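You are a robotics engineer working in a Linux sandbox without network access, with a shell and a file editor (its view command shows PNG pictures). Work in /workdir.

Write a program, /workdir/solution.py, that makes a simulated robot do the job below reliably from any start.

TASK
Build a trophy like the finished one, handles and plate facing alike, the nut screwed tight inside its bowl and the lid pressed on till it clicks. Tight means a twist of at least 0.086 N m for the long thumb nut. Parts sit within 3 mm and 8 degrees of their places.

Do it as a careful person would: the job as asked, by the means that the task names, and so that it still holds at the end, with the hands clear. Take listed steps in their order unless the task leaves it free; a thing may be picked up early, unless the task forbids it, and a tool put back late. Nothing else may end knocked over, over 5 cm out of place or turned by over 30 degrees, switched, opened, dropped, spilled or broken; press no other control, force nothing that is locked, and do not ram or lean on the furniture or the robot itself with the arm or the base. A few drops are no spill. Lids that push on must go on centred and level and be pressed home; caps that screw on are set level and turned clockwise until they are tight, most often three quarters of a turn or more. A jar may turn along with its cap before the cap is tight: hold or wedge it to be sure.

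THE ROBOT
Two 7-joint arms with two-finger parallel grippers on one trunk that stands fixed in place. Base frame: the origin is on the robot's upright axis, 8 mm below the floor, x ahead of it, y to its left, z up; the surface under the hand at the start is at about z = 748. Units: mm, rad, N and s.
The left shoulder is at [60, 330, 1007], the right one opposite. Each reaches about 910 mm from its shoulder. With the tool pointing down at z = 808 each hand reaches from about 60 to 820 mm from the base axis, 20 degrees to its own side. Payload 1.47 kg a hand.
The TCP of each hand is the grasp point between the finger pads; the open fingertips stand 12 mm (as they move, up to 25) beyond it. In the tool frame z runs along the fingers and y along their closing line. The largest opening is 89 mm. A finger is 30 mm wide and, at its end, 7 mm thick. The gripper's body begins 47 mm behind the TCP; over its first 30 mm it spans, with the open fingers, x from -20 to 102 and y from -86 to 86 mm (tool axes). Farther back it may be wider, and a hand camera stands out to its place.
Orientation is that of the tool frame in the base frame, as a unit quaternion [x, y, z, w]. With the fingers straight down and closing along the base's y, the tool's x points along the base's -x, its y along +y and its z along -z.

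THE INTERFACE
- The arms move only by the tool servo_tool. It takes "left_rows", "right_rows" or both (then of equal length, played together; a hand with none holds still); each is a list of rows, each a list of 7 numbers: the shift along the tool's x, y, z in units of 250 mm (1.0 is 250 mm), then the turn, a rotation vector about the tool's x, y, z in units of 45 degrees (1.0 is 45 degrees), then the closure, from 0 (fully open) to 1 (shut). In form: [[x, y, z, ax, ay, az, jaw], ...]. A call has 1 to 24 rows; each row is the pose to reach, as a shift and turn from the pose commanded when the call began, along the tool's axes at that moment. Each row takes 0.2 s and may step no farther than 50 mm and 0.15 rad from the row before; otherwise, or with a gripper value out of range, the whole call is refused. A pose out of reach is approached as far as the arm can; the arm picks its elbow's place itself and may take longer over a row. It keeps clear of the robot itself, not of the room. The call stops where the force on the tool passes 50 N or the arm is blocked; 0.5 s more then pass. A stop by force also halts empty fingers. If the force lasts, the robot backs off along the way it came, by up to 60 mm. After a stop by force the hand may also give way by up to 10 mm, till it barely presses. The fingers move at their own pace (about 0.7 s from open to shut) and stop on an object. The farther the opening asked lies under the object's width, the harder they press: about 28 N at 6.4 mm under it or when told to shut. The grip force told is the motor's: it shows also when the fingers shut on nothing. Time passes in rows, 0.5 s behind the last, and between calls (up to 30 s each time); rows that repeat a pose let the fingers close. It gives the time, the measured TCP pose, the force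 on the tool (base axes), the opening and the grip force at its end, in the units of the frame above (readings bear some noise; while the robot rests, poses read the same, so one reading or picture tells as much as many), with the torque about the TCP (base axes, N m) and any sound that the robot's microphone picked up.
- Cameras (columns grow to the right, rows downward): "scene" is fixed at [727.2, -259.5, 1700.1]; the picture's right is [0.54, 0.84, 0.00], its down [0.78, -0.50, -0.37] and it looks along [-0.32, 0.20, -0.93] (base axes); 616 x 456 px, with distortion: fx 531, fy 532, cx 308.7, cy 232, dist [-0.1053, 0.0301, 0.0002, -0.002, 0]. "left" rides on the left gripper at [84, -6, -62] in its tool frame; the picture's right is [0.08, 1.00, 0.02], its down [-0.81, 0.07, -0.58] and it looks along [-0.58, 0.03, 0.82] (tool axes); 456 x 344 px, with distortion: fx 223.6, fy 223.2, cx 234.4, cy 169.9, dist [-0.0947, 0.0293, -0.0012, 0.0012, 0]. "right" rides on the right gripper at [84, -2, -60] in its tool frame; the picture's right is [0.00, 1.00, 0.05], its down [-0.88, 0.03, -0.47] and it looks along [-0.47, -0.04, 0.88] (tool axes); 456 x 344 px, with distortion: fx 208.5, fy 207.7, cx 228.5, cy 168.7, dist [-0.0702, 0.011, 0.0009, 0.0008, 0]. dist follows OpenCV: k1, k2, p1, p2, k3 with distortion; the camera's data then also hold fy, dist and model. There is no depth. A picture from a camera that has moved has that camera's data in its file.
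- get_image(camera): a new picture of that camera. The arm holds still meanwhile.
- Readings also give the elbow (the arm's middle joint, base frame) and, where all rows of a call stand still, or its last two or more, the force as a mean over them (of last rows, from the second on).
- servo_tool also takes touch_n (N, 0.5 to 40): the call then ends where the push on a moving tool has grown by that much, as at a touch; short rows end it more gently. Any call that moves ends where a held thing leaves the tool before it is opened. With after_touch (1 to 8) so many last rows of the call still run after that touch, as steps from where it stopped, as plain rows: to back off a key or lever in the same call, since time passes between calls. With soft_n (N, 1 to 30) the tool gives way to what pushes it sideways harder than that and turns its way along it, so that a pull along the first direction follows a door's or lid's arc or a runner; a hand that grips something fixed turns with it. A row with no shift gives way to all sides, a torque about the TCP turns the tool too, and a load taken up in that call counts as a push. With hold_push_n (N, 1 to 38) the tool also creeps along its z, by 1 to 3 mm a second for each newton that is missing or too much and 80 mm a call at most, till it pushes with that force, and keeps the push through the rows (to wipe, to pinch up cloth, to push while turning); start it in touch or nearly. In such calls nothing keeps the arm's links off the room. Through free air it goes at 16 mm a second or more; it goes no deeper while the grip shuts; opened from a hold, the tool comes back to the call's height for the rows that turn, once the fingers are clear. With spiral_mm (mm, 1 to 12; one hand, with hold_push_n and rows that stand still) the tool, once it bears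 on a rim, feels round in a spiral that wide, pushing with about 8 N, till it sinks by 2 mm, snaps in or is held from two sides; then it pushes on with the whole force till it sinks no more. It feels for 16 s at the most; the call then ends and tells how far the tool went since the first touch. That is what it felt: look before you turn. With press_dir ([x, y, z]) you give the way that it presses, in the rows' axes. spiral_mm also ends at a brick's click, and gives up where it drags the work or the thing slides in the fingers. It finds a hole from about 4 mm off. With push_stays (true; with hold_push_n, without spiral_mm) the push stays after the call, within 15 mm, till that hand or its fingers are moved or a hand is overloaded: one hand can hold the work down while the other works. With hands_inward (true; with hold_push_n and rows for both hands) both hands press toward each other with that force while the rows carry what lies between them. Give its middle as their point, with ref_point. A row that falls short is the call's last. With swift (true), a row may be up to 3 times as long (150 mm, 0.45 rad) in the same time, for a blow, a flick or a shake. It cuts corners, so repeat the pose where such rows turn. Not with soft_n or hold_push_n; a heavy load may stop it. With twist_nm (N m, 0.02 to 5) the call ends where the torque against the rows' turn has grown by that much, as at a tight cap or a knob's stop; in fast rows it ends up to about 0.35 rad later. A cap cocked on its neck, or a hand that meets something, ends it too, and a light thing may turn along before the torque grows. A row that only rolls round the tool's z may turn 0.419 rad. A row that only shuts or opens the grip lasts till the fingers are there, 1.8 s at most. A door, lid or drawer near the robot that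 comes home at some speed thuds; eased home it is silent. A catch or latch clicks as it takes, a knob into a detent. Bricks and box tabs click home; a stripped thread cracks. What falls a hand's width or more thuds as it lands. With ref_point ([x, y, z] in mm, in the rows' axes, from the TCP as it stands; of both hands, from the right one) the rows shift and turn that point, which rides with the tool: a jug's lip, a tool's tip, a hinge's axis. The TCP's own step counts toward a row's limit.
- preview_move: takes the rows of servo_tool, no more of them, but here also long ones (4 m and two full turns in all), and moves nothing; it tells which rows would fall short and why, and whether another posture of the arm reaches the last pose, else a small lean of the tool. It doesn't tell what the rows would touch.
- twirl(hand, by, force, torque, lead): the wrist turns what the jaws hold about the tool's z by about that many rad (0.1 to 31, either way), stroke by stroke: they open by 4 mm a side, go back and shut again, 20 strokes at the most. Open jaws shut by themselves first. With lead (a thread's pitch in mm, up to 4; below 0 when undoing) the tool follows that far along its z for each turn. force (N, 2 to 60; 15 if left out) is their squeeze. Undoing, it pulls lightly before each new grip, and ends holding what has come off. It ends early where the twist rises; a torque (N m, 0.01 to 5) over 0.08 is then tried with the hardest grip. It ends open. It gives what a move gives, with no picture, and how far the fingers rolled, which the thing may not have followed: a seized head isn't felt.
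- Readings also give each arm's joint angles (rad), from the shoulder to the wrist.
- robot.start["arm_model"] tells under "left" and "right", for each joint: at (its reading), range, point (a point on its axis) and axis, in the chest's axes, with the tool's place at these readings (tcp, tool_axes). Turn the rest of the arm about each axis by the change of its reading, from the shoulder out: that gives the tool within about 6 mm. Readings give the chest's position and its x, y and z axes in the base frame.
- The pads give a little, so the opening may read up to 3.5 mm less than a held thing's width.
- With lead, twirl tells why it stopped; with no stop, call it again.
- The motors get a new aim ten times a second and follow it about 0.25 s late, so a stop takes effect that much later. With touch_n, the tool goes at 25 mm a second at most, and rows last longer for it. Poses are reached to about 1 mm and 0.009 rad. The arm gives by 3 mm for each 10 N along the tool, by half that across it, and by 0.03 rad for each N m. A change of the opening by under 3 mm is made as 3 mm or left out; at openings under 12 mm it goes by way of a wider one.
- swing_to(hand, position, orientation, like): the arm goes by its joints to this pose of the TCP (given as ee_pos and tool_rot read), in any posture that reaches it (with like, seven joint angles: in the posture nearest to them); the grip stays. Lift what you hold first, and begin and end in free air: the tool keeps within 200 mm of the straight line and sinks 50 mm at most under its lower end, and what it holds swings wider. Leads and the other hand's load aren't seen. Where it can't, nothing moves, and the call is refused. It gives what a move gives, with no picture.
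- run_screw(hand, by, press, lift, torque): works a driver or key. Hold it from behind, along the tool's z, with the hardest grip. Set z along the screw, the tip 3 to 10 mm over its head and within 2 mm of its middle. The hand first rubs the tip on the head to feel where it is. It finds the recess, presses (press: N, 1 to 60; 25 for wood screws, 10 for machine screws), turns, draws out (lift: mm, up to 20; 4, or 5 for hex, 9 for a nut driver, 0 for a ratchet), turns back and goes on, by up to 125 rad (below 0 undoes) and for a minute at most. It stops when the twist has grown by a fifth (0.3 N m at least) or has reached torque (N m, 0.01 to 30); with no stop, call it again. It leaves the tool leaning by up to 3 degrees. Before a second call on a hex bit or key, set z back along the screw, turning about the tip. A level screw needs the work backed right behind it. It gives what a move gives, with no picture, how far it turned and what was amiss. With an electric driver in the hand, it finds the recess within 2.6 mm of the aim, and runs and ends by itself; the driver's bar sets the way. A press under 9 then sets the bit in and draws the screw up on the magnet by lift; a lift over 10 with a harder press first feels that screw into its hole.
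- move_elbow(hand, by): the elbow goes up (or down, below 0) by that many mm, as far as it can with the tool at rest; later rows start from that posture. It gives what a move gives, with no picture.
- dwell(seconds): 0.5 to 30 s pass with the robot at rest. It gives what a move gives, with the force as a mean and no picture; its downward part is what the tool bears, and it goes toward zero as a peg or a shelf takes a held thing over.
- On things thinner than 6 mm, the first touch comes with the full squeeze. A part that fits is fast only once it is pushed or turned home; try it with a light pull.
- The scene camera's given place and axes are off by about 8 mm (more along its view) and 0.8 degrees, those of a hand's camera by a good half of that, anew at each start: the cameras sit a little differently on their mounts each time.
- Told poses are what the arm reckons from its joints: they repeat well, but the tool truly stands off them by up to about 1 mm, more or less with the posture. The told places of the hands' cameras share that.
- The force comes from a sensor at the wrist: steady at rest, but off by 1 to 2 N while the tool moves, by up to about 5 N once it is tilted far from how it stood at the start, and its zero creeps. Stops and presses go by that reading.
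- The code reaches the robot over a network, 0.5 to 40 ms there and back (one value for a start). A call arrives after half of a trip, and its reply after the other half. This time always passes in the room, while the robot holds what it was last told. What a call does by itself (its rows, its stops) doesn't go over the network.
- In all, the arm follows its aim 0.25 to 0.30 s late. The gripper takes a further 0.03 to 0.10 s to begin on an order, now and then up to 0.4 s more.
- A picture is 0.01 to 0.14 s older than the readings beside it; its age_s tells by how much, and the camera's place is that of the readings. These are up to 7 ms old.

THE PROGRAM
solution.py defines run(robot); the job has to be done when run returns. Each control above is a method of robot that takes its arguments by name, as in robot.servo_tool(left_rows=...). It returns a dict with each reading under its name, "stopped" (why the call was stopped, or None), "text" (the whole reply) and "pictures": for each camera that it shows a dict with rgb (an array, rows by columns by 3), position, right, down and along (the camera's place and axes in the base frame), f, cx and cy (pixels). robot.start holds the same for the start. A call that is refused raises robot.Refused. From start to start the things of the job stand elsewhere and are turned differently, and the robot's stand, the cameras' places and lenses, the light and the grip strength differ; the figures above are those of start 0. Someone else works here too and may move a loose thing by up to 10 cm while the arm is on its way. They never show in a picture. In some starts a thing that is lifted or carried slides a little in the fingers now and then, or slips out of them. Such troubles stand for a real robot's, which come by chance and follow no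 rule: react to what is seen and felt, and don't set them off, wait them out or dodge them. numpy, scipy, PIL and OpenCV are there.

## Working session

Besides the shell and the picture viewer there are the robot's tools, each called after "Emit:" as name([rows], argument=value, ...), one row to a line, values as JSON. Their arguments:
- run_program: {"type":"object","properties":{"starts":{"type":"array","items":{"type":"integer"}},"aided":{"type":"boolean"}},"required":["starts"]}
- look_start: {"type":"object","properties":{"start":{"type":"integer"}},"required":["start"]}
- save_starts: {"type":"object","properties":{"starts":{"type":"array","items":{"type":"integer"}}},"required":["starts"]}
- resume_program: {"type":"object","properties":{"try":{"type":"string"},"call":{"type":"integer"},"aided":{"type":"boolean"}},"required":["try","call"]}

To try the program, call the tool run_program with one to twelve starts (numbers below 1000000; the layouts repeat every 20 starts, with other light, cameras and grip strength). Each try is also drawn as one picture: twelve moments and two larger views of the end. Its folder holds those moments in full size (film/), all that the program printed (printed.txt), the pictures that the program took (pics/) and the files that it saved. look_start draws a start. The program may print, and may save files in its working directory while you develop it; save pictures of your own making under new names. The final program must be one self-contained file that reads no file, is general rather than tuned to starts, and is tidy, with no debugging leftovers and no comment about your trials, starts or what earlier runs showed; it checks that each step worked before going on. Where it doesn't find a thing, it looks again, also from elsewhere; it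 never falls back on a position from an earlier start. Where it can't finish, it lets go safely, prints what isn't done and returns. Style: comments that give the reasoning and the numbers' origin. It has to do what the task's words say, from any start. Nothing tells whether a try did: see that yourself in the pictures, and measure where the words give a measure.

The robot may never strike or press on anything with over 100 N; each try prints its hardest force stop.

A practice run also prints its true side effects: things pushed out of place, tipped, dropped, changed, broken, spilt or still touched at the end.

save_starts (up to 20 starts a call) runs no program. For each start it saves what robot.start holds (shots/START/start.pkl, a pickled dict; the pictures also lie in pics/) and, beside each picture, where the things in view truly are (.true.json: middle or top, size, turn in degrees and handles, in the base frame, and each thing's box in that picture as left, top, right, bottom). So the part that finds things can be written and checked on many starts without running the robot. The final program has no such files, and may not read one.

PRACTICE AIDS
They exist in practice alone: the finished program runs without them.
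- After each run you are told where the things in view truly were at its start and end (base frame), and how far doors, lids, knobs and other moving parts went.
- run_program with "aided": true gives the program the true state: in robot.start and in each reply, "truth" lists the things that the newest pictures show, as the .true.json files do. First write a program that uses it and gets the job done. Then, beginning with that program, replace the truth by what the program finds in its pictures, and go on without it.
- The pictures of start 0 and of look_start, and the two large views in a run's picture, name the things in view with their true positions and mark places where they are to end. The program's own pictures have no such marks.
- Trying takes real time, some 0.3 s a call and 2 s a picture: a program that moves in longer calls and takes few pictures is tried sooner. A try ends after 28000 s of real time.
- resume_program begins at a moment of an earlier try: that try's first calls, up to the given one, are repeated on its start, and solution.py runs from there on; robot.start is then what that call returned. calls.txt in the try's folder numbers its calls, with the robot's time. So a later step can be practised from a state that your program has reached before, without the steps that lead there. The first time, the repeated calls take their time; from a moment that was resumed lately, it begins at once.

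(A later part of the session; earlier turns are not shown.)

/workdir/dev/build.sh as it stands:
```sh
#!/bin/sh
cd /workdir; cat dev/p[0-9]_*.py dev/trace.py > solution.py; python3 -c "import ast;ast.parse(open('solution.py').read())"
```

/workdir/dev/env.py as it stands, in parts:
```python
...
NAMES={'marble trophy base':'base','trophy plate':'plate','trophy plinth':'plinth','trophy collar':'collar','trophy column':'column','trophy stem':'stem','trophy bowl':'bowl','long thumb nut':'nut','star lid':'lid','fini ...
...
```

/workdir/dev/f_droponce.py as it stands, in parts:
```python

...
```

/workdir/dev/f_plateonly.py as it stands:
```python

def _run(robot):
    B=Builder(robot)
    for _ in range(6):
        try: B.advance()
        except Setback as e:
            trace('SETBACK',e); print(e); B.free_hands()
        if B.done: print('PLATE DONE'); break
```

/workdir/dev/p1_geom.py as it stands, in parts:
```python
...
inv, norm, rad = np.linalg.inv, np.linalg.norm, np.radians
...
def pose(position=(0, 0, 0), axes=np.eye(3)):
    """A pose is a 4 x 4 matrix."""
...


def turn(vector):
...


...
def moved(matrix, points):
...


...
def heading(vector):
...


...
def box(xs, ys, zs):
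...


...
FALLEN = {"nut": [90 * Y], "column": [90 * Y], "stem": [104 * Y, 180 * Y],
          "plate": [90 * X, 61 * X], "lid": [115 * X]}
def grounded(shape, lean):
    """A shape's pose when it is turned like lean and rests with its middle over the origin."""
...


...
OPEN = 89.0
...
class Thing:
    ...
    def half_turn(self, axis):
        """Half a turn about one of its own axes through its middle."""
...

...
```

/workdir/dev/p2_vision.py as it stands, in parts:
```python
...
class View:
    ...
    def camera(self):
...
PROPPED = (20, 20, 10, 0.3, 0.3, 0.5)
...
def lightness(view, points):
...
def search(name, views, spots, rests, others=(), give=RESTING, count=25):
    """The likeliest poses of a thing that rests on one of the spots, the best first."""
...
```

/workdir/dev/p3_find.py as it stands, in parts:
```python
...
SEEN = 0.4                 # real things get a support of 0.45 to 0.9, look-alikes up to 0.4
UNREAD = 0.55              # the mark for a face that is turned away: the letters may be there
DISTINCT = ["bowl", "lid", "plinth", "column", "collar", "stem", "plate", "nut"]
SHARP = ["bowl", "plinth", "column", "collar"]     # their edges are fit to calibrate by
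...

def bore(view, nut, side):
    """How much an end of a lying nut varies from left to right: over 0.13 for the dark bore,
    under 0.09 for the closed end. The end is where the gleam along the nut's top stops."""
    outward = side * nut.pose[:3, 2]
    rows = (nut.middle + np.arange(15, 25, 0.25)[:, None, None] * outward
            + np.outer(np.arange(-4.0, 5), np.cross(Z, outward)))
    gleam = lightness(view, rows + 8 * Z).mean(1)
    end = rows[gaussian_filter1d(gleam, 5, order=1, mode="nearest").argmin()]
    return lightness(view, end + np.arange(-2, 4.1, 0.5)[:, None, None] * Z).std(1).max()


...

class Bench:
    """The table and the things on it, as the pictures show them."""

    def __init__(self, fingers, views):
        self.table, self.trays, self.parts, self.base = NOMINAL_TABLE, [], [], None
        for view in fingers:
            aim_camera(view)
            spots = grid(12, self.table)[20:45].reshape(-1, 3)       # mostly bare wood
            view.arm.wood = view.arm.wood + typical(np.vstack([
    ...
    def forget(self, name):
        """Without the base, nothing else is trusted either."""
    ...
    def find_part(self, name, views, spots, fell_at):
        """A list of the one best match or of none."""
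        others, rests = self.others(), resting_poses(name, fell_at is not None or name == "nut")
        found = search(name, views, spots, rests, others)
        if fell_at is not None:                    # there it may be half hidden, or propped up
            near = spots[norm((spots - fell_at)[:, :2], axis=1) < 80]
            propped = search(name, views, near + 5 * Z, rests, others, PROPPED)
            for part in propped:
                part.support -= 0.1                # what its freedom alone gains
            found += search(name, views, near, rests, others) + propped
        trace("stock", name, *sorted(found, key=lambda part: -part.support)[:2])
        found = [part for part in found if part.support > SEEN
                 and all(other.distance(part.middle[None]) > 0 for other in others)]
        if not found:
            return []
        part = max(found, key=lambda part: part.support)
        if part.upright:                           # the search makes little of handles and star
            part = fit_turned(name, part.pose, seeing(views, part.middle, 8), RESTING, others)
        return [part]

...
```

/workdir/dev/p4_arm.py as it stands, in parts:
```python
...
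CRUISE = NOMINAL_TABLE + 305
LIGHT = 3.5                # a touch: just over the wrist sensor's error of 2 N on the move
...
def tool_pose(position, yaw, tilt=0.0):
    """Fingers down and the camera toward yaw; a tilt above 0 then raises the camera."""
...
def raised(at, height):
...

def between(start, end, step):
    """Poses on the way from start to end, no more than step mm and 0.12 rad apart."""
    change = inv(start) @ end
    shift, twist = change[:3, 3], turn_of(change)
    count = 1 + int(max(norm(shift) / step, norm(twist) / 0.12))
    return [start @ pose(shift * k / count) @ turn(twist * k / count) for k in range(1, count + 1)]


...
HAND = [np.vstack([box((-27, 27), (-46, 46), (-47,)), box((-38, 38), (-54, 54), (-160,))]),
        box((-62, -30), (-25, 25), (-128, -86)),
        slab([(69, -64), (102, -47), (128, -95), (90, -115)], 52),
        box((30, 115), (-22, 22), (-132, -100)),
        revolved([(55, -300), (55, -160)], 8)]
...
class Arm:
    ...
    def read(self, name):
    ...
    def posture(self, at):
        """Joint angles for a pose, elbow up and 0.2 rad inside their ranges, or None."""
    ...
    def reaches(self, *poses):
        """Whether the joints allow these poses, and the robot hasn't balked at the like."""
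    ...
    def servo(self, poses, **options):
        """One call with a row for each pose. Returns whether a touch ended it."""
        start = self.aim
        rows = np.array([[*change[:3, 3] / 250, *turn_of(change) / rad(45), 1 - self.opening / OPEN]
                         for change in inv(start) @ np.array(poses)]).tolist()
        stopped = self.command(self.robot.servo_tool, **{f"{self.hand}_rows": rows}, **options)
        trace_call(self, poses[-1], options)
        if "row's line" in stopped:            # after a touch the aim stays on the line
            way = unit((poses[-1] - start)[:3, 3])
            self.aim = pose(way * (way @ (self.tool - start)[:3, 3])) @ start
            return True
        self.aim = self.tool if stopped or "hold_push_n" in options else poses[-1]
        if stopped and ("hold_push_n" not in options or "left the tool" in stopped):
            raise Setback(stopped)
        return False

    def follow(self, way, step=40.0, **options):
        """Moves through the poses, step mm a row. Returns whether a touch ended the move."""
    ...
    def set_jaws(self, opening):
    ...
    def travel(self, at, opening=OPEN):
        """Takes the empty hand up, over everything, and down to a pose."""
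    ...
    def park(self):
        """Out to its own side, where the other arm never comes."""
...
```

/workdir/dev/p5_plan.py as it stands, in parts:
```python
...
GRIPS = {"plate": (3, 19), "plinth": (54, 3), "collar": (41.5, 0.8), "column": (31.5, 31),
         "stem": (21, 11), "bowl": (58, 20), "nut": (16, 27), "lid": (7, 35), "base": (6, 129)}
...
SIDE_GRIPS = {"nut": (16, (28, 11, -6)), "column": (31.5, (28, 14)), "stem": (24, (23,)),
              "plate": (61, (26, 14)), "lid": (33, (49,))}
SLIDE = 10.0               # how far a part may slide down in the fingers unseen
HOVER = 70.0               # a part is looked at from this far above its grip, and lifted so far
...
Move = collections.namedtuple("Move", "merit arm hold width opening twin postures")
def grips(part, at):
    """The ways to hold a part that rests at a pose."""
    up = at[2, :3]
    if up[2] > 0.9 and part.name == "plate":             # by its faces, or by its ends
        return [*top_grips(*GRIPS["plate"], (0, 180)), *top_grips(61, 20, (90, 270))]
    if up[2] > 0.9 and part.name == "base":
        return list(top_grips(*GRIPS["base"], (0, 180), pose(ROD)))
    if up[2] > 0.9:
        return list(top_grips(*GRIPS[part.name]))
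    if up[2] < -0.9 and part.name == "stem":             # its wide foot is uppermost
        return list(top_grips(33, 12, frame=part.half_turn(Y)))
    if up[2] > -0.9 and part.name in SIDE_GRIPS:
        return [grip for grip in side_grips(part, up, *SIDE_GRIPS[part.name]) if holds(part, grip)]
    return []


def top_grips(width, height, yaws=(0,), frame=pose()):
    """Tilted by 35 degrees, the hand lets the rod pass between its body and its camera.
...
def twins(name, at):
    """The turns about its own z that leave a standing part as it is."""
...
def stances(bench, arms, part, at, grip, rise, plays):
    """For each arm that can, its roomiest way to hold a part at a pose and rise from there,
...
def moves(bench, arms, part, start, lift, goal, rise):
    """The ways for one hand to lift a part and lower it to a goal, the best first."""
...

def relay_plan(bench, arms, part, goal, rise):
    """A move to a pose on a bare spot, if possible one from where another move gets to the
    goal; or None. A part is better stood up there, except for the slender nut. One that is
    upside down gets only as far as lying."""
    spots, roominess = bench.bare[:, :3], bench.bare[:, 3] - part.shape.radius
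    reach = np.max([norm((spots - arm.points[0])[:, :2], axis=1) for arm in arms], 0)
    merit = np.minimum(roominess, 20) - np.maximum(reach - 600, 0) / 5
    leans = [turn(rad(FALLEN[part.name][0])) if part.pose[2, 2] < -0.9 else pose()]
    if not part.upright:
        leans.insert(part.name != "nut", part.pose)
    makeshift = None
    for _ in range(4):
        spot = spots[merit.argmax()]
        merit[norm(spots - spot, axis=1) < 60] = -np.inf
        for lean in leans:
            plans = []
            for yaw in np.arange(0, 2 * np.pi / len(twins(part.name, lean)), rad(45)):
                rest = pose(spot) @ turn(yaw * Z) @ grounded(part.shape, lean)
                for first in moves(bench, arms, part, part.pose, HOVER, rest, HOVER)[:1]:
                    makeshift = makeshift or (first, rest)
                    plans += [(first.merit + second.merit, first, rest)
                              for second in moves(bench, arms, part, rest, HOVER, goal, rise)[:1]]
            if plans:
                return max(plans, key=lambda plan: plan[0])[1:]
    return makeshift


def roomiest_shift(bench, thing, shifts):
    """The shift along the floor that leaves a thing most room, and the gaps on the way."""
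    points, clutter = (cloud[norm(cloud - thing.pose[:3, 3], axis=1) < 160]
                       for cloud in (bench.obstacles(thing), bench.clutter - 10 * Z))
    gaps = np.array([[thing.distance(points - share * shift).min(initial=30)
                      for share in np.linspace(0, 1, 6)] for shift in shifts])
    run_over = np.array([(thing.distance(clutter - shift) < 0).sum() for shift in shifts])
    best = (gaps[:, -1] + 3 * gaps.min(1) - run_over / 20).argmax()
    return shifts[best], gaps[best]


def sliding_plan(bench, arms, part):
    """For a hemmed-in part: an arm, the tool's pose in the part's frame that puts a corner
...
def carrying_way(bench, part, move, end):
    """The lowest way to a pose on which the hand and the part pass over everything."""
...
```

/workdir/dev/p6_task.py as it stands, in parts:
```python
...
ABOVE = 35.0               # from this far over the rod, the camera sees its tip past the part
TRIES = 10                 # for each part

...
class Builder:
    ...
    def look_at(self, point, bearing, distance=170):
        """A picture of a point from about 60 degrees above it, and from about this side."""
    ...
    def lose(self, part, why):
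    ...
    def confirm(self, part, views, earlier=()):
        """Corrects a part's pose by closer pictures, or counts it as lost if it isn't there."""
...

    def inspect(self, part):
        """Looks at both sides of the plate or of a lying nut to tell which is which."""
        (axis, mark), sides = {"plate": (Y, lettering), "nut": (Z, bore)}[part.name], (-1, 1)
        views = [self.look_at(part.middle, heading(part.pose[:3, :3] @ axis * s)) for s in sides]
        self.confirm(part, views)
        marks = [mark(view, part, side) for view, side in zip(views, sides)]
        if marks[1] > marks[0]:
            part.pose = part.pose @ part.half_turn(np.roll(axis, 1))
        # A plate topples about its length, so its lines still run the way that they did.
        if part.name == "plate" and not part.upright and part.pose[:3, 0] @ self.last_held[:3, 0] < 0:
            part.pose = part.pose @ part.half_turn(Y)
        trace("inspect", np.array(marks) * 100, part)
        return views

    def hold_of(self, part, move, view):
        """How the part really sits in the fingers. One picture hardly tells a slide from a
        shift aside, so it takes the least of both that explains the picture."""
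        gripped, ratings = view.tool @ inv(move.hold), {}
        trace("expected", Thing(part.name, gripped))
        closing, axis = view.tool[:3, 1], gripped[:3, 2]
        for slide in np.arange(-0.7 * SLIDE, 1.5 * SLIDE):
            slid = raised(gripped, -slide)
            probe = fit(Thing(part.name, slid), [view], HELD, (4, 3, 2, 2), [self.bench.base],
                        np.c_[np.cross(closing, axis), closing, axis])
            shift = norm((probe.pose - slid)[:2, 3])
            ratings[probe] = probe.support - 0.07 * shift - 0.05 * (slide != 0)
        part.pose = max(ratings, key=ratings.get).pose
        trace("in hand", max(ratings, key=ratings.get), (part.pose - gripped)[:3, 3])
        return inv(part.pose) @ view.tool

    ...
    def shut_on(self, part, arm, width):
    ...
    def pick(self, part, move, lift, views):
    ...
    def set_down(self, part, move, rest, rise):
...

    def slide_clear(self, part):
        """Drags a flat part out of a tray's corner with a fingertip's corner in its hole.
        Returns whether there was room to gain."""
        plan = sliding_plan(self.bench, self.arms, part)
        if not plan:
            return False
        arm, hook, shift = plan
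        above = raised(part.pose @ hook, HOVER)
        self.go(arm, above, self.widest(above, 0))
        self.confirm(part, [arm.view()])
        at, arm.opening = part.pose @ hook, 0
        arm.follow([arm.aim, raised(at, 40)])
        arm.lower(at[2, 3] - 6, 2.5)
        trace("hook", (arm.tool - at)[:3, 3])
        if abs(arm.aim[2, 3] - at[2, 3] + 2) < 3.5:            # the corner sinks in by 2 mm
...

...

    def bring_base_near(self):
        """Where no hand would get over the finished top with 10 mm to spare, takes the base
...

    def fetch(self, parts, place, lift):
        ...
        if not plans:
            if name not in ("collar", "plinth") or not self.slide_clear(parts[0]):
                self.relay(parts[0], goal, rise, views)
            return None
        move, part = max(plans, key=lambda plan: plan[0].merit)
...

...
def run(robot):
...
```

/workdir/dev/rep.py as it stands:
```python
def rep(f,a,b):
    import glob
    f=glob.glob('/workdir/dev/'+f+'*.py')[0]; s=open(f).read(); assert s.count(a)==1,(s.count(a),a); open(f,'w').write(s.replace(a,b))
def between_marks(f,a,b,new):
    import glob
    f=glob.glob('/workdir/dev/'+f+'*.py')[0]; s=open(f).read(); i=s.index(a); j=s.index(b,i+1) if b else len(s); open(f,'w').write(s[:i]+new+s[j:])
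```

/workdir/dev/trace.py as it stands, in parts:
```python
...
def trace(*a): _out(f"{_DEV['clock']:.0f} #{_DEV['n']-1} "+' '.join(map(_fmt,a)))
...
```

View /workdir/view/s.png

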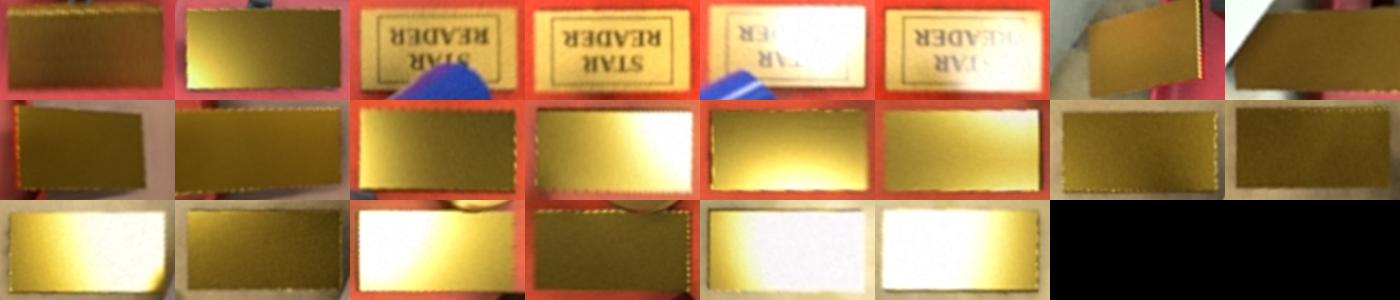

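```bash
cd /workdir && export OMP_NUM_THREADS=1 OPENBLAS_NUM_THREADS=1; cat > /tmp/e.py <<'EOF'
import sys; sys.path.insert(0,'dev')
from rep import *
rep('p3','''UNREAD = 0.55              # the mark for a face that is turned away: the letters may be there
''','')
between_marks('p3','def bore(','class Bench','''def bore(views, at):
    """How much the foot of a nut that lies at this pose varies from left to right: over 0.13
    for the dark bore, under 0.08 for the closed end. It is where the nut's gleam stops."""
    view = min(views, key=lambda view: view.camera[:3, 3] @ at[:3, 2])
    rows = moved(at, box((0,), np.arange(-4.0, 5), np.arange(-5, 5, 0.25))).reshape(9, -1, 3)
    gleam = lightness(view, rows + 8 * Z).mean(0)
    foot = rows[:, gaussian_filter1d(gleam, 5, order=1, mode="nearest").argmax()]
    return lightness(view, foot + np.arange(-2, 4.1, 0.5)[:, None, None] * Z).std(1).max()


def lettering(views, at):
    """How well the front of a plate at this pose shows a short line over a long one: about
    0.75 if it does, 0.35 upside down, and 0.2 for the smooth back. Unseen, it gets 0.55."""
    x, z = np.meshgrid(np.arange(-25, 25.1, 0.5), np.arange(4, 30.1, 0.5))
    inked = (abs(x) < 12) & (abs(z - 21) < 3) | (abs(x) < 19) & (abs(z - 12.5) < 3)
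    faces = [lightness(view, moved(at, np.dstack([x, 0 * x - 1.5, z])))
             for view in views if moved(inv(at), view.camera[:3, 3])[1] < -20]
    pattern, *faces = (cv2.GaussianBlur(image, (0, 0), 2) - cv2.GaussianBlur(image, (0, 0), 12)
                       for image in np.float32([~inked] + faces))     # without grain and shading
    return max((cv2.matchTemplate(face, pattern[6:-6, 6:-6], cv2.TM_CCOEFF_NORMED).max()
                for face in faces), default=0.55)


''')
rep('p3','''            propped = search(name, views, near + 5 * Z, rests, others, PROPPED)
''','''            propped = [part for rise in (5, 13)    # leaning on a peg or a rim, or on top of it
                       for part in search(name, views, near + rise * Z, rests, others, PROPPED)]
''')
between_marks('p6','    def inspect(','    def hold_of','''    def inspect(self, part):
        """Looks at both sides of the plate, or both ends of a lying nut, to tell its way round."""
        mark, axis, flips = (lettering, X, (X, Y, Z)) if part.name == "plate" else (bore, Y, (X,))
        bearing = heading(part.pose[:3, :3] @ axis)
        views = [self.look_at(part.middle, bearing + side) for side in rad((-90, 90))]
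        self.confirm(part, views)
        ways = [part.pose] + [part.pose @ part.half_turn(flip) for flip in flips]
        # A plate mostly topples about its length: hidden lines still run the way that they did.
        marks = [mark(views, at) + 0.01 * at[:3, 0] @ self.last_held[:3, 0] for at in ways]
        part.pose = ways[np.argmax(marks)]
        trace("inspect", np.array(marks) * 100, part)
        if part.name == "plate" and max(marks) < 0.5:
            self.lose(part, "can't be read")
        return views

''')
rep('p5','''    if up[2] < -0.9 and part.name == "stem": ''','''    if up[2] < -0.9 and part.name == "plate":
        return list(top_grips(61, 20, (90, 270), part.half_turn(Y)))
    if up[2] < -0.9 and part.name == "stem": ''')
between_marks('p5','def relay_plan(','def roomiest_shift','''def bare_spots(bench, arms, part):
    """The four best spots to put a part down on: roomy, and in easy reach."""
    spots, roominess = bench.bare[:, :3], bench.bare[:, 3] - part.shape.radius
    reach = np.max([norm((spots - arm.points[0])[:, :2], axis=1) for arm in arms], 0)
    merit = np.minimum(roominess, 20) - np.maximum(reach - 600, 0) / 5
    for _ in range(4):
        spot = spots[merit.argmax()]
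        merit[norm(spots - spot, axis=1) < 60] = -np.inf
        yield spot


def relay_plan(bench, arms, part, goal, rise):
    """A move to a pose on a bare spot, if possible one from where another move gets to the
    goal; or None. A part is better stood up there, except for the slender nut. One that is
    upside down gets only as far as lying."""
    leans = [turn(rad(FALLEN[part.name][0])) if part.pose[2, 2] < -0.9 else pose()]
    if not part.upright:
        leans.insert(part.name != "nut", part.pose)
    makeshift = None
    for spot, lean in itertools.product(bare_spots(bench, arms, part), leans):
        plans = []
        for yaw in np.arange(0, 2 * np.pi / len(twins(part.name, lean)), rad(45)):
            rest = pose(spot) @ turn(yaw * Z) @ grounded(part.shape, lean)
            for first in moves(bench, arms, part, part.pose, HOVER, rest, HOVER)[:1]:
                makeshift = makeshift or (first, rest)
                plans += [(first.merit + second.merit, first, rest)
                          for second in moves(bench, arms, part, rest, HOVER, goal, rise)[:1]]
        if plans:
            return max(plans, key=lambda plan: plan[0])[1:]
    return makeshift


def offers(bench, giver, plate):
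    """A plate that lies flat or upside down can only be lifted by its ends, and can't be stood
    up so. These are the moves that hold it out to the other hand, and its poses there."""
    for grip in grips(plate, plate.pose):
        if grip.width < 50 or grip.hold[2, 2] < -0.1:    # its top has to stay free
            continue
        takes = stances(bench, [giver], plate, plate.pose, grip, HOVER, (16, 7))
        for take, roll in itertools.product(takes.values(), (0, np.pi)):
            level = tool_pose((450, 0, CRUISE), -giver.side * np.pi / 2, np.pi / 2) @ turn(roll * Z)
            offered = level @ inv(grip.hold)
            if offered[2, 2] > -0.1 and giver.reaches(level):
                yield Move(take.merit, giver, *grip, take.opening, pose(),
                           (take.posture, giver.posture(level))), offered


def handing_plan(bench, arms, plate):
    """The giving hand's move and where it ends, and the same for the taking hand; or None."""
    found = [offer for giver in arms for offer in offers(bench, giver, plate)]
    for give, offered in sorted(found, key=lambda offer: -offer[0].merit):
        taker = arms[give.arm is arms[0]]
        for spot, yaw, side in itertools.product(bare_spots(bench, arms, plate),
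                                                 rad((0, 45, -45, 90, -90)), (0, 180)):
            grip = next(top_grips(*GRIPS["plate"], (side,)))
            at, rest = offered @ grip.hold, pose(spot) @ turn((yaw + rad(side)) * Z)
            if at[0, 0] > 0 and taker.reaches(at, backed(at)):
                for put in stances(bench, [taker], plate, rest, grip, HOVER, (8,)).values():
                    take = Move(put.merit, taker, *grip, 24, pose(), (taker.posture(at), put.posture))
                    return give, offered, take, rest
    return None


''')
rep('p4','''def between(start''','''def backed(at, distance=140):
    return at @ pose(-distance * Z)


def between(start''')
between_marks('p6','    def slide_clear(','        above = raised(part.pose @ hook','''    def slide_clear(self, part, arm, hook, shift):
        """Drags a flat part out of a tray's corner with a fingertip's corner in its hole."""
''')
between_marks('p6','''        return True

    def relay''','    def bring_base_near','''
    def hand_over(self, part, views, give, offered, take, rest):
        """One hand holds the part out, and the other takes it by its top and stands it up."""
        giver, taker, at = give.arm, take.arm, offered @ take.hold
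        trace("HAND OVER", giver.hand, give.merit, offered[2, 2], (offered @ give.hold)[2, 0], rest[:3, 3])
        self.pick(part, give, HOVER, views)
        giver.follow(carrying_way(self.bench, part, give, offered @ give.hold), 30)
        empty = taker
        try:
            taker.travel(backed(at), take.opening)
            taker.follow([backed(at, 20)], 20)
            taker.follow([at], 4, touch_n=LIGHT)
            self.shut_on(part, taker, take.width)
            self.held, empty = (part, take, rest, HOVER), giver
            giver.set_jaws(OPEN)
        finally:
            empty.follow([backed(empty.aim)], 20)
            empty.park()
        self.set_down(part, take, rest, HOVER)

    def make_ready(self, part, goal, rise, views):
        """Gets a part that no one move can mount to a better spot, or the right way up."""
        scene = self.bench, self.arms, part
        if part.name in ("collar", "plinth") and (plan := sliding_plan(*scene)):
            self.slide_clear(part, *plan)
        elif part.name == "plate" and (plan := handing_plan(*scene)):
            self.hand_over(part, views, *plan)
        elif plan := relay_plan(*scene, goal, rise):
            move, rest = plan
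            trace("RELAY", rest[:3, 3], move.arm.hand)
            self.pick(part, move, HOVER, views)
            self.set_down(part, move, rest @ move.twin, HOVER)
            if not part.upright and part.name != "nut":  # it may have settled some other way
                self.bench.forget(part.name)
        else:
            self.lose(part, "can't be gripped where it is")

''')
rep('p6','''            if name not in ("collar", "plinth") or not self.slide_clear(parts[0]):
                self.relay(parts[0], goal, rise, views)
''','''            self.make_ready(parts[0], goal, rise, views)
''')
rep('p6','TRIES = 10 ','TRIES = 12 ')
EOF
python3 /tmp/e.py; sh dev/build.sh; cat dev/t38.py; python3 --version
```

```text
"t38.py name run:first.. : re-do a later survey and plan for a fallen part"
exec(open('/workdir/dev/env.py').read())
from multiprocessing import Pool
cv2.setNumThreads(1)
tl=lambda T:np.degrees(np.arctan2(T[2,0],-T[2,2]))
def one(a):
    run,first,name=a.split(':'); first=int(first); _DEV['quiet']=True; out=[]; k=[n for n,_ in PLACES].index(name)
    f=f'/tmp/t38_{run}_{first}.pkl'; V=list(views(run,range(first,first+12)).values())
    B=true_builder(int(run.split('start')[1])%20); b=B.bench; b.table=float(re.search(r'SURVEY (\S+)',open(f'runs/{run}/trace.txt').read())[1])
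    b.base.pose=[t for v in V for t in v.truth if t.name=='base'][0].pose; b.base.pose[2,3]=b.table; b.settle(b.trays); B.count_done(k)
    if not os.path.exists(f):
        b.take_stock(V,[n for n,_ in PLACES[k:]],[t for v in V for t in v.truth if t.name==name][0].middle); b.map_surface(V)
        pickle.dump(([(p.name,p.pose) for p in b.parts],b.clutter,b.bare),open(f,'wb'))
    P,b.clutter,b.bare=pickle.load(open(f,'rb')); b.parts=[Thing(*p) for p in P]
    for part in b.named(name):
      for flip in ([pose(),part.half_turn(Z)] if part.name=='plate' and not part.upright else [pose()]):
        keep=part.pose; part.pose=keep@flip
        place=PLACES[k][1]; goal,rise=b.base.pose@place,entry_height(part.name)-place[2,3]+ABOVE; t0=time.time(); G=grips(part,part.pose)
        M=moves(b,B.arms,part,part.pose,HOVER,goal,rise); s=f'{run} {part.name} up{part.pose[2,:3]} grips {len(G)} takes {sum(bool(stances(b,B.arms,part,part.pose,g,70,(16,7))) for g in G)} direct {len(M)}'
        if M: s+=f' w{M[0].width:.0f} {tl(part.pose@M[0].hold):.0f}->{tl(goal@M[0].hold):.0f} m{M[0].merit:.1f}'
        else:
            R=relay_plan(b,B.arms,part,goal,rise)
            s+=f' relay w{R[0].width:.0f} {tl(part.pose@R[0].hold):.0f}->{tl(R[1]@R[0].hold):.0f} up {R[1][2,2]:.1f}' if R else ' NONE'
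        out.append(s+f' {time.time()-t0:.0f}s'); part.pose=keep
    return out
for o in Pool(2).imap(one,sys.argv[1:]): print('\n'.join(o),flush=True)
Python 3.13.15
```

```bash
cd /workdir && export OMP_NUM_THREADS=1 OPENBLAS_NUM_THREADS=1; python3 - <<'EOF'
s=open('dev/t38.py').read()
s=s.replace("[pose(),part.half_turn(Z)] if part.name=='plate' and not part.upright","[pose(),part.half_turn(Y)] if part.name=='plate'")
s=s.replace("""        else:
            R=""","""        elif part.name=='plate' and (H:=handing_plan(b,B.arms,part)): s+=f' HAND {H[0].arm.hand} m{H[0].merit:.1f} up{H[1][2,2]:.1f} cam{(H[1]@H[0].hold)[2,0]:.0f} {H[0].postures[1]} {H[2].postures[0]}'
        else:
            R=""")
s=s.replace("s=f'{run} {part.name} up","t=[t for v in V for t in v.raw if NAMES.get(t['name'])==name][0]; s=f'{run[9:]} E{part.middle-t[\"centre\"]} t{t[\"tilt\"]} up")
open('dev/t38.py','w').write(s)
EOF
rm -f /tmp/t38_*; python3 dev/t38.py 022_start71:16:plate 022_start78:33:plate 022_start82:30:plate 022_start87:16:plate 022_start93:16:plate 023_start29:16:plate 023_start93:16:plate 023_start57:16:plate 023_start71:16:plate | sed 's/  */ /g'
sed -i 's/^f=lambda.*/f=lambda v,n,h:bore([v],n.pose@n.half_turn(X) if h else n.pose)/' dev/t42.py; python3 dev/t42.py | head -1
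```

```text
71 E[ 0.84 -0.79 -0.33] t61 up[0. 0.87 0.48] grips 22 takes 6 direct 0 HAND right m-1.0 up1.0 cam1 [ 0.25 0.01 -0. 2.37 1.75 1.4 -2.39] [ 0.68 0.08 -0. 1.66 -0. 1.41 0.68] 0s
71 E[ 0.84 -0.79 -0.33] t61 up[-0. 0.87 -0.48] grips 22 takes 4 direct 0 HAND right m-1.0 up1.0 cam1 [ 0.25 0.01 -0. 2.37 1.75 1.4 -2.39] [ 0.68 0.08 -0. 1.61 -0. 1.45 0.68] 0s
78 E[-0.15 0.58 -0.58] t90 up[ 0. 1. -0.] grips 10 takes 2 direct 0 HAND right m2.7 up1.0 cam-1 [ 0.25 0.01 -0. 2.37 1.75 1.4 0.75] [0.67 0.06 0. 1.7 0. 1.37 0.67] 0s
78 E[-0.15 0.58 -0.58] t90 up[-0. 1. 0.] grips 10 takes 1 direct 0 HAND right m0.0 up1.0 cam1 [ 0.25 0.01 -0. 2.37 1.75 1.4 -2.39] [0.67 0.07 0. 1.67 0. 1.41 0.67] 0s
82 E[ 0.18 -0.16 0.46] t94 up[0.34 0.94 0.06] grips 6 takes 0 direct 0 NONE 2s
82 E[ 0.18 -0.16 0.46] t94 up[-0.34 0.94 -0.06] grips 6 takes 0 direct 0 NONE 2s
87 E[0.81 0.02 0.95] t93 up[ 0.29 0.96 -0.04] grips 6 takes 4 direct 0 relay w33 -0->-0 up -0.0 4s
87 E[0.81 0.02 0.95] t93 up[-0.29 0.96 0.04] grips 6 takes 4 direct 0 relay w33 -0->-0 up 0.0 4s
93 E[-0.08 0.64 -1.33] t90 up[-0. 1. -0.] grips 10 takes 8 direct 0 HAND left m0.8 up1.0 cam1 [ 0.24 0.01 -0. 2.37 1.75 1.41 -2.39] [ 0.67 0.06 -0. 1.7 -0. 1.37 0.67] 0s
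93 E[-0.08 0.64 -1.33] t90 up[0. 1. 0.] grips 10 takes 8 direct 0 HAND left m1.5 up1.0 cam-1 [ 0.24 0.01 -0. 2.37 1.75 1.41 0.75] [ 0.67 0.06 -0. 1.7 -0. 1.37 0.67] 0s
29 E[ 1.41 -0.46 0.96] t90 up[0. 1. 0.] grips 10 takes 4 direct 0 relay w32 -0->-0 up 0.0 6s
29 E[ 1.41 -0.46 0.96] t90 up[-0. 1. -0.] grips 10 takes 4 direct 0 relay w32 0->0 up -0.0 6s
93 E[-0.23 -0.2 -1.37] t90 up[-0. 1. 0.] grips 10 takes 0 direct 0 NONE 2s
93 E[-0.23 -0.2 -1.37] t90 up[ 0. 1. -0.] grips 10 takes 1 direct 0 HAND right m-0.8 up1.0 cam1 [ 0.25 0.01 -0. 2.37 1.75 1.4 -2.39] [ 0.67 0.07 -0. 1.67 -0. 1.41 0.67] 0s
57 E[ 0.05 -0.23 0.05] t180 up[-0. -0. 1.] grips 16 takes 12 direct 12 w61 0->0 m15.8 0s
57 E[ 0.05 -0.23 0.05] t180 up[ 0. -0. -1.] grips 8 takes 8 direct 0 HAND left m10.0 up-0.0 cam1 [ 0.25 0.01 -0. 2.37 1.75 1.4 -2.39] [ 0.12 -0.02 -0.03 2.4 1.64 1.51 -0.82] 0s
71 E[ 0.25 -0.64 -0.7 ] t0 up[0. 0.03 1. ] grips 16 takes 13 direct 6 w3 -0->0 m17.2 0s
71 E[ 0.25 -0.64 -0.7 ] t0 up[-0. 0.03 -1. ] grips 8 takes 8 direct 0 HAND right m10.0 up-0.0 cam1 [ 0.25 0.01 -0. 2.37 1.75 1.4 -2.39] [ 0.09 -0.02 0. 2.4 1.64 1.51 -0.82] 0s
as run open min 0.14 closed max 0.05 [('31', 0.15, 0.03), ('103', 0.2, 0.04), ('103', 0.24, 0.05), ('104', 0.14, 0.03), ('103', 0.3, 0.04)]
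```

```bash
cd /workdir && sed -i 's/"plate": (61, (26, 14))/"plate": (61, (26, 14, 0, -12))/' dev/p5_plan.py && sh dev/build.sh && sed -i 's/range(6)/range(7)/' dev/f_plateonly.py && cat dev/f_droponce.py dev/f_plateonly.py >> solution.py
```

```text
(no output)
```

Emit:
run_program(starts=[71,78,93,29,57,87], aided=true)

```text
start 71: the program ran to its end; ended at 229 s after 106 calls; force stops 0; side effects: none; picture: runs/026_start71/film.png
truly, at the start (base frame, mm): marble trophy base middle [548.0, -127.0, 817.0], turned -1.0 degrees; trophy plate middle [625.0, -394.0, 762.0], turned -11.0 degrees; trophy plinth middle [624.0, -292.0, 753.0], turned -85.0 degrees; trophy collar middle [562.0, -267.0, 750.0], turned 96.0 degrees; trophy column middle [560.0, -354.0, 767.0], turned 39.0 degrees; trophy collar middle [531.0, 133.0, 750.0], turned -96.0 degrees; trophy stem middle [515.0, 79.0, 758.0], turned 60.0 degrees; trophy bowl middle [616.0, 138.0, 764.0], turned 70.0 degrees; long thumb nut middle [601.0, -500.0, 750.0], turned 112.0 degrees; star lid middle [594.0, 8.0, 777.0], turned -34.0 degrees; blue trophy parts tray middle [572.0, 73.0, 749.0], turned -97.0 degrees; red trophy parts tray middle [592.0, -328.0, 751.0], turned -97.0 degrees; finished trophy middle [601.0, 338.0, 851.0], turned -108.0 degrees; paint brush middle [716.0, -364.0, 748.0], turned 89.0 degrees; blunt pencil middle [667.0, -658.0, 746.0], turned 67.0 degrees; blunt pencil middle [732.0, -641.0, 746.0], turned 83.0 degrees
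truly, at the end (base frame, mm): marble trophy base middle [548.0, -127.0, 817.0], turned -1.0 degrees; trophy plate middle [546.0, -169.0, 789.0], turned -1.0 degrees; trophy plinth middle [624.0, -292.0, 753.0], turned -85.0 degrees; trophy collar middle [562.0, -267.0, 750.0], turned 96.0 degrees; trophy column middle [560.0, -354.0, 767.0], turned 39.0 degrees; trophy collar middle [531.0, 133.0, 750.0], turned -96.0 degrees; trophy stem middle [515.0, 79.0, 758.0], turned 60.0 degrees; trophy bowl middle [616.0, 138.0, 764.0], turned 70.0 degrees; long thumb nut middle [601.0, -500.0, 750.0], turned 112.0 degrees; star lid middle [594.0, 8.0, 777.0], turned -34.0 degrees; red trophy parts tray middle [592.0, -328.0, 751.0], turned -97.0 degrees; blue trophy parts tray middle [572.0, 73.0, 749.0], turned -97.0 degrees; paint brush middle [716.0, -364.0, 748.0], turned 89.0 degrees; paint brush middle [770.0, -338.0, 748.0], turned 89.0 degrees; award card middle [855.0, -121.0, 744.0], turned -92.0 degrees; award card middle [855.0, -121.0, 744.0], turned -94.0 degrees
dropped
PLATE DONE
clock 229 real 679 pics 34

start 78: the program ran to its end; ended at 246 s after 120 calls; force stops 0; side effects: none; picture: runs/026_start78/film.png
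truly, at the start (base frame, mm): marble trophy base middle [696.0, -94.0, 806.0], turned -59.0 degrees; trophy plate middle [502.0, -249.0, 752.0], turned -82.0 degrees; trophy plinth middle [497.0, -341.0, 743.0], turned 11.0 degrees; trophy collar middle [587.0, -351.0, 740.0], turned 92.0 degrees; trophy column middle [574.0, -218.0, 757.0], turned 178.0 degrees; trophy collar middle [656.0, 10.0, 740.0], turned -73.0 degrees; trophy stem middle [671.0, 114.0, 748.0], turned -34.0 degrees; trophy bowl middle [582.0, 62.0, 754.0], turned 114.0 degrees; long thumb nut middle [566.0, -477.0, 740.0], turned 120.0 degrees; star lid middle [585.0, 145.0, 766.0], turned -63.0 degrees; red trophy parts tray middle [538.0, -274.0, 741.0], turned 92.0 degrees; paint brush middle [695.0, -357.0, 737.0], turned 83.0 degrees; blue trophy parts tray middle [622.0, 101.0, 739.0], turned 75.0 degrees; paint brush middle [736.0, -353.0, 737.0], turned 85.0 degrees; wooden door plaque middle [837.0, -329.0, 738.0], turned 123.0 degrees; blunt pencil middle [709.0, -621.0, 735.0], turned 81.0 degrees
truly, at the end (base frame, mm): marble trophy base middle [681.0, -122.0, 806.0], turned -59.0 degrees; trophy plate middle [645.0, -143.0, 778.0], turned -59.0 degrees; trophy plinth middle [497.0, -341.0, 743.0], turned 11.0 degrees; trophy collar middle [587.0, -351.0, 740.0], turned 92.0 degrees; trophy column middle [574.0, -218.0, 757.0], turned 178.0 degrees; trophy collar middle [656.0, 10.0, 740.0], turned -73.0 degrees; trophy stem middle [671.0, 114.0, 748.0], turned -34.0 degrees; trophy bowl middle [582.0, 62.0, 754.0], turned 114.0 degrees; long thumb nut middle [566.0, -477.0, 740.0], turned 120.0 degrees; star lid middle [585.0, 145.0, 766.0], turned -63.0 degrees;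 red trophy parts tray middle [538.0, -274.0, 741.0], turned 92.0 degrees; paint brush middle [695.0, -357.0, 737.0], turned 83.0 degrees; paint brush middle [736.0, -353.0, 737.0], turned 85.0 degrees; award card middle [854.0, -107.0, 734.0], turned -94.0 degrees; award card middle [854.0, -107.0, 733.0], turned -96.0 degrees; award card middle [854.0, -107.0, 732.0], turned -98.0 degrees
dropped
PLATE DONE
clock 246 real 706 pics 37

start 93: the program ran to its end; ended at 404 s after 175 calls; force stops 0; side effects: none; picture: runs/026_start93/film.png
truly, at the start (base frame, mm): marble trophy base middle [609.0, -8.0, 812.0], turned 75.0 degrees; trophy plate middle [497.0, -158.0, 757.0], turned 77.0 degrees; trophy plinth middle [514.0, -286.0, 748.0], turned -29.0 degrees; trophy collar middle [595.0, -245.0, 745.0], turned -144.0 degrees; trophy column middle [586.0, -184.0, 762.0], turned 142.0 degrees; trophy collar middle [508.0, 141.0, 745.0], turned -164.0 degrees; trophy stem middle [549.0, 224.0, 753.0], turned 166.0 degrees; trophy bowl middle [442.0, 180.0, 759.0], turned 167.0 degrees; long thumb nut middle [610.0, -334.0, 745.0], turned 29.0 degrees; star lid middle [482.0, 260.0, 772.0], turned 91.0 degrees; blue trophy parts tray middle [509.0, 216.0, 744.0], turned 76.0 degrees; finished trophy middle [557.0, 394.0, 846.0], turned -104.0 degrees; red trophy parts tray middle [544.0, -218.0, 746.0], turned 99.0 degrees; greeting card middle [733.0, 278.0, 738.0], turned -100.0 degrees; paint brush middle [710.0, -273.0, 743.0], turned 102.0 degrees
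truly, at the end (base frame, mm): marble trophy base middle [609.0, -8.0, 812.0], turned 75.0 degrees; trophy plate middle [649.0, -19.0, 783.0], turned 75.0 degrees; trophy plinth middle [513.0, -285.0, 748.0], turned -29.0 degrees; trophy collar middle [594.0, -244.0, 745.0], turned -144.0 degrees; trophy column middle [584.0, -183.0, 762.0], turned 142.0 degrees; trophy collar middle [508.0, 141.0, 745.0], turned -164.0 degrees; trophy stem middle [549.0, 224.0, 753.0], turned 166.0 degrees; trophy bowl middle [442.0, 180.0, 759.0], turned 167.0 degrees; long thumb nut middle [610.0, -334.0, 745.0], turned 29.0 degrees; star lid middle [482.0, 260.0, 772.0], turned 91.0 degrees; award card middle [800.0, 39.0, 739.0], turned -83.0 degrees; award card middle [800.0, 39.0, 739.0], turned -85.0 degrees; award card middle [800.0, 39.0, 738.0], turned -87.0 degrees; wooden door plaque middle [819.0, -158.0, 743.0], turned 80.0 degrees; paint brush middle [732.0, -224.0, 743.0], turned 96.0 degrees; red trophy parts tray middle [542.0, -218.0, 746.0], turned 99.0 degrees
dropped
PLATE DONE
clock 404 real 989 pics 62

start 29: the program ran to its end; ended at 707 s after 309 calls; force stops 0; side effects: none; picture: runs/026_start29/film.png
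truly, at the start (base frame, mm): marble trophy base middle [569.0, -12.0, 808.0], turned 134.0 degrees; trophy plate middle [569.0, 169.0, 754.0], turned 87.0 degrees; trophy plinth middle [631.0, 241.0, 745.0], turned 118.0 degrees; trophy collar middle [558.0, 274.0, 742.0], turned 71.0 degrees; trophy column middle [517.0, 221.0, 759.0], turned -132.0 degrees; trophy collar middle [476.0, -148.0, 742.0], turned 87.0 degrees; trophy stem middle [491.0, -198.0, 750.0], turned 51.0 degrees; trophy bowl middle [557.0, -150.0, 756.0], turned 127.0 degrees; long thumb nut middle [479.0, -377.0, 742.0], turned 122.0 degrees; star lid middle [532.0, -253.0, 768.0], turned 85.0 degrees; blue trophy parts tray middle [511.0, -209.0, 741.0], turned -86.0 degrees; paint brush middle [647.0, -254.0, 739.0], turned 80.0 degrees; paint brush middle [672.0, -258.0, 739.0], turned 83.0 degrees; red trophy parts tray middle [563.0, 216.0, 743.0], turned -121.0 degrees; blunt pencil middle [558.0, -494.0, 738.0], turned 81.0 degrees; blunt pencil middle [638.0, -526.0, 738.0], turned 79.0 degrees
truly, at the end (base frame, mm): marble trophy base middle [570.0, -10.0, 808.0], turned 134.0 degrees; trophy plate middle [576.0, 160.0, 754.0], turned 107.0 degrees; trophy plinth middle [624.0, 236.0, 745.0], turned 115.0 degrees; trophy collar middle [553.0, 274.0, 742.0], turned 68.0 degrees; trophy column middle [509.0, 224.0, 759.0], turned -136.0 degrees; trophy collar middle [476.0, -148.0, 742.0], turned 87.0 degrees; trophy stem middle [491.0, -198.0, 750.0], turned 51.0 degrees; trophy bowl middle [557.0, -150.0, 756.0], turned 127.0 degrees; long thumb nut middle [479.0, -377.0, 742.0], turned 122.0 degrees; star lid middle [532.0, -253.0, 768.0], turned 85.0 degrees; red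 trophy parts tray middle [555.0, 216.0, 743.0], turned -125.0 degrees; finished trophy middle [607.0, 440.0, 843.0], turned -68.0 degrees; greeting card middle [798.0, 217.0, 734.0], turned -72.0 degrees; award card middle [795.0, -16.0, 736.0], turned -96.0 degrees; award card middle [795.0, -16.0, 735.0], turned -98.0 degrees; award card middle [795.0, -16.0, 734.0], turned -100.0 degrees
truly, parts that move: sharpener crank turns from 0 (shut) to 360 (open) degrees: -0 at the start, -0 to -0 on the way, -0 at the end; shavings drawer slides from 0 (shut) to 60 (open) mm: 0 at the start, 0 to 0 on the way, 0 at the end
dropped
the plate wasn't between the jaws
the arm fell short of its aim
the arm fell short of its aim
the arm fell short of its aim
clock 707 real 1429 pics 90

start 57: the program ran to its end; ended at 729 s after 312 calls; force stops 0; side effects: none; picture: runs/026_start57/film.png
truly, at the start (base frame, mm): marble trophy base middle [563.0, -82.0, 817.0], turned -114.0 degrees; trophy plate middle [556.0, 91.0, 763.0], turned -76.0 degrees; trophy plinth middle [558.0, 184.0, 754.0], turned -5.0 degrees; trophy collar middle [472.0, 171.0, 751.0], turned 75.0 degrees; trophy column middle [512.0, 97.0, 768.0], turned -180.0 degrees; trophy collar middle [397.0, -211.0, 751.0], turned -109.0 degrees; trophy stem middle [384.0, -267.0, 759.0], turned 85.0 degrees; trophy bowl middle [457.0, -246.0, 765.0], turned -77.0 degrees; long thumb nut middle [425.0, -348.0, 755.0], turned 148.0 degrees; star lid middle [471.0, -447.0, 773.0], turned -153.0 degrees; blue trophy parts tray middle [441.0, -273.0, 750.0], turned -98.0 degrees; red trophy parts tray middle [538.0, 133.0, 752.0], turned -82.0 degrees; paint brush middle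 [634.0, -355.0, 748.0], turned 81.0 degrees; paint brush middle [663.0, -327.0, 748.0], turned 84.0 degrees
truly, at the end (base frame, mm): marble trophy base middle [563.0, -82.0, 817.0], turned -114.0 degrees; trophy plate middle [560.0, 93.0, 748.0], turned -74.0 degrees; trophy plinth middle [556.0, 188.0, 754.0], turned -4.0 degrees; trophy collar middle [469.0, 173.0, 751.0], turned 76.0 degrees; trophy column middle [510.0, 100.0, 768.0], turned -179.0 degrees; trophy collar middle [397.0, -211.0, 751.0], turned -109.0 degrees; trophy stem middle [384.0, -267.0, 759.0], turned 85.0 degrees; trophy bowl middle [457.0, -246.0, 765.0], turned -77.0 degrees; long thumb nut middle [425.0, -348.0, 755.0], turned 148.0 degrees; star lid middle [471.0, -447.0, 773.0], turned -153.0 degrees; red trophy parts tray middle [536.0, 136.0, 752.0], turned -81.0 degrees; greeting card middle [799.0, 138.0, 743.0], turned -54.0 degrees; finished trophy middle [655.0, 376.0, 852.0], turned -113.0 degrees; award card middle [781.0, -82.0, 745.0], turned -95.0 degrees; award card middle [781.0, -82.0, 744.0], turned -97.0 degrees; award card middle [781.0, -82.0, 743.0], turned -99.0 degrees
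dropped
the plate wasn't between the jaws
the plate wasn't between the jaws
the plate wasn't between the jaws
the plate wasn't between the jaws
the plate wasn't between the jaws
the plate wasn't between the jaws
clock 729 real 1436 pics 112

start 87: the program ran to its end; ended at 237 s after 104 calls; force stops 0; side effects: none; picture: runs/026_start87/film.png
truly, at the start (base frame, mm): marble trophy base middle [568.0, 40.0, 823.0], turned -172.0 degrees; trophy plate middle [543.0, -117.0, 769.0], turned 172.0 degrees; trophy plinth middle [554.0, -172.0, 760.0], turned 71.0 degrees; trophy collar middle [645.0, -170.0, 757.0], turned 164.0 degrees; trophy column middle [626.0, -114.0, 774.0], turned 177.0 degrees; trophy collar middle [608.0, 207.0, 757.0], turned 176.0 degrees; trophy stem middle [627.0, 270.0, 765.0], turned -150.0 degrees; trophy bowl middle [525.0, 233.0, 771.0], turned 161.0 degrees; long thumb nut middle [556.0, 303.0, 761.0], turned 69.0 degrees; star lid middle [610.0, -301.0, 779.0], turned 24.0 degrees; blue trophy parts tray middle [581.0, 264.0, 756.0], turned 80.0 degrees; red trophy parts tray middle [592.0, -140.0, 758.0], turned 93.0 degrees
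truly, at the end (base frame, mm): marble trophy base middle [568.0, 40.0, 823.0], turned -172.0 degrees; trophy plate middle [562.0, 82.0, 795.0], turned -172.0 degrees; trophy plinth middle [554.0, -172.0, 760.0], turned 71.0 degrees; trophy collar middle [645.0, -170.0, 757.0], turned 164.0 degrees; trophy column middle [626.0, -114.0, 774.0], turned 177.0 degrees; trophy collar middle [608.0, 207.0, 757.0], turned 176.0 degrees; trophy stem middle [627.0, 270.0, 765.0], turned -150.0 degrees; trophy bowl middle [525.0, 233.0, 771.0], turned 161.0 degrees; long thumb nut middle [556.0, 303.0, 761.0], turned 69.0 degrees; star lid middle [610.0, -301.0, 779.0], turned 24.0 degrees; blue trophy parts tray middle [581.0, 264.0, 756.0], turned 80.0 degrees; red trophy parts tray middle [592.0, -140.0, 758.0], turned 93.0 degrees; paint brush middle [751.0, -123.0, 754.0], turned 86.0 degrees; award card middle [847.0, 98.0, 751.0], turned -90.0 degrees; award card middle [847.0, 98.0, 750.0], turned -92.0 degrees; award card middle [847.0, 98.0, 749.0], turned -94.0 degrees
truly, parts that move: sharpener crank turns from 0 (shut) to 360 (open) degrees: -0 at the start, -0 to -0 on the way, -0 at the end; shavings drawer slides from 0 (shut) to 60 (open) mm: 0 at the start, 0 to 0 on the way, 0 at the end
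dropped
PLATE DONE
clock 237 real 670 pics 34
```

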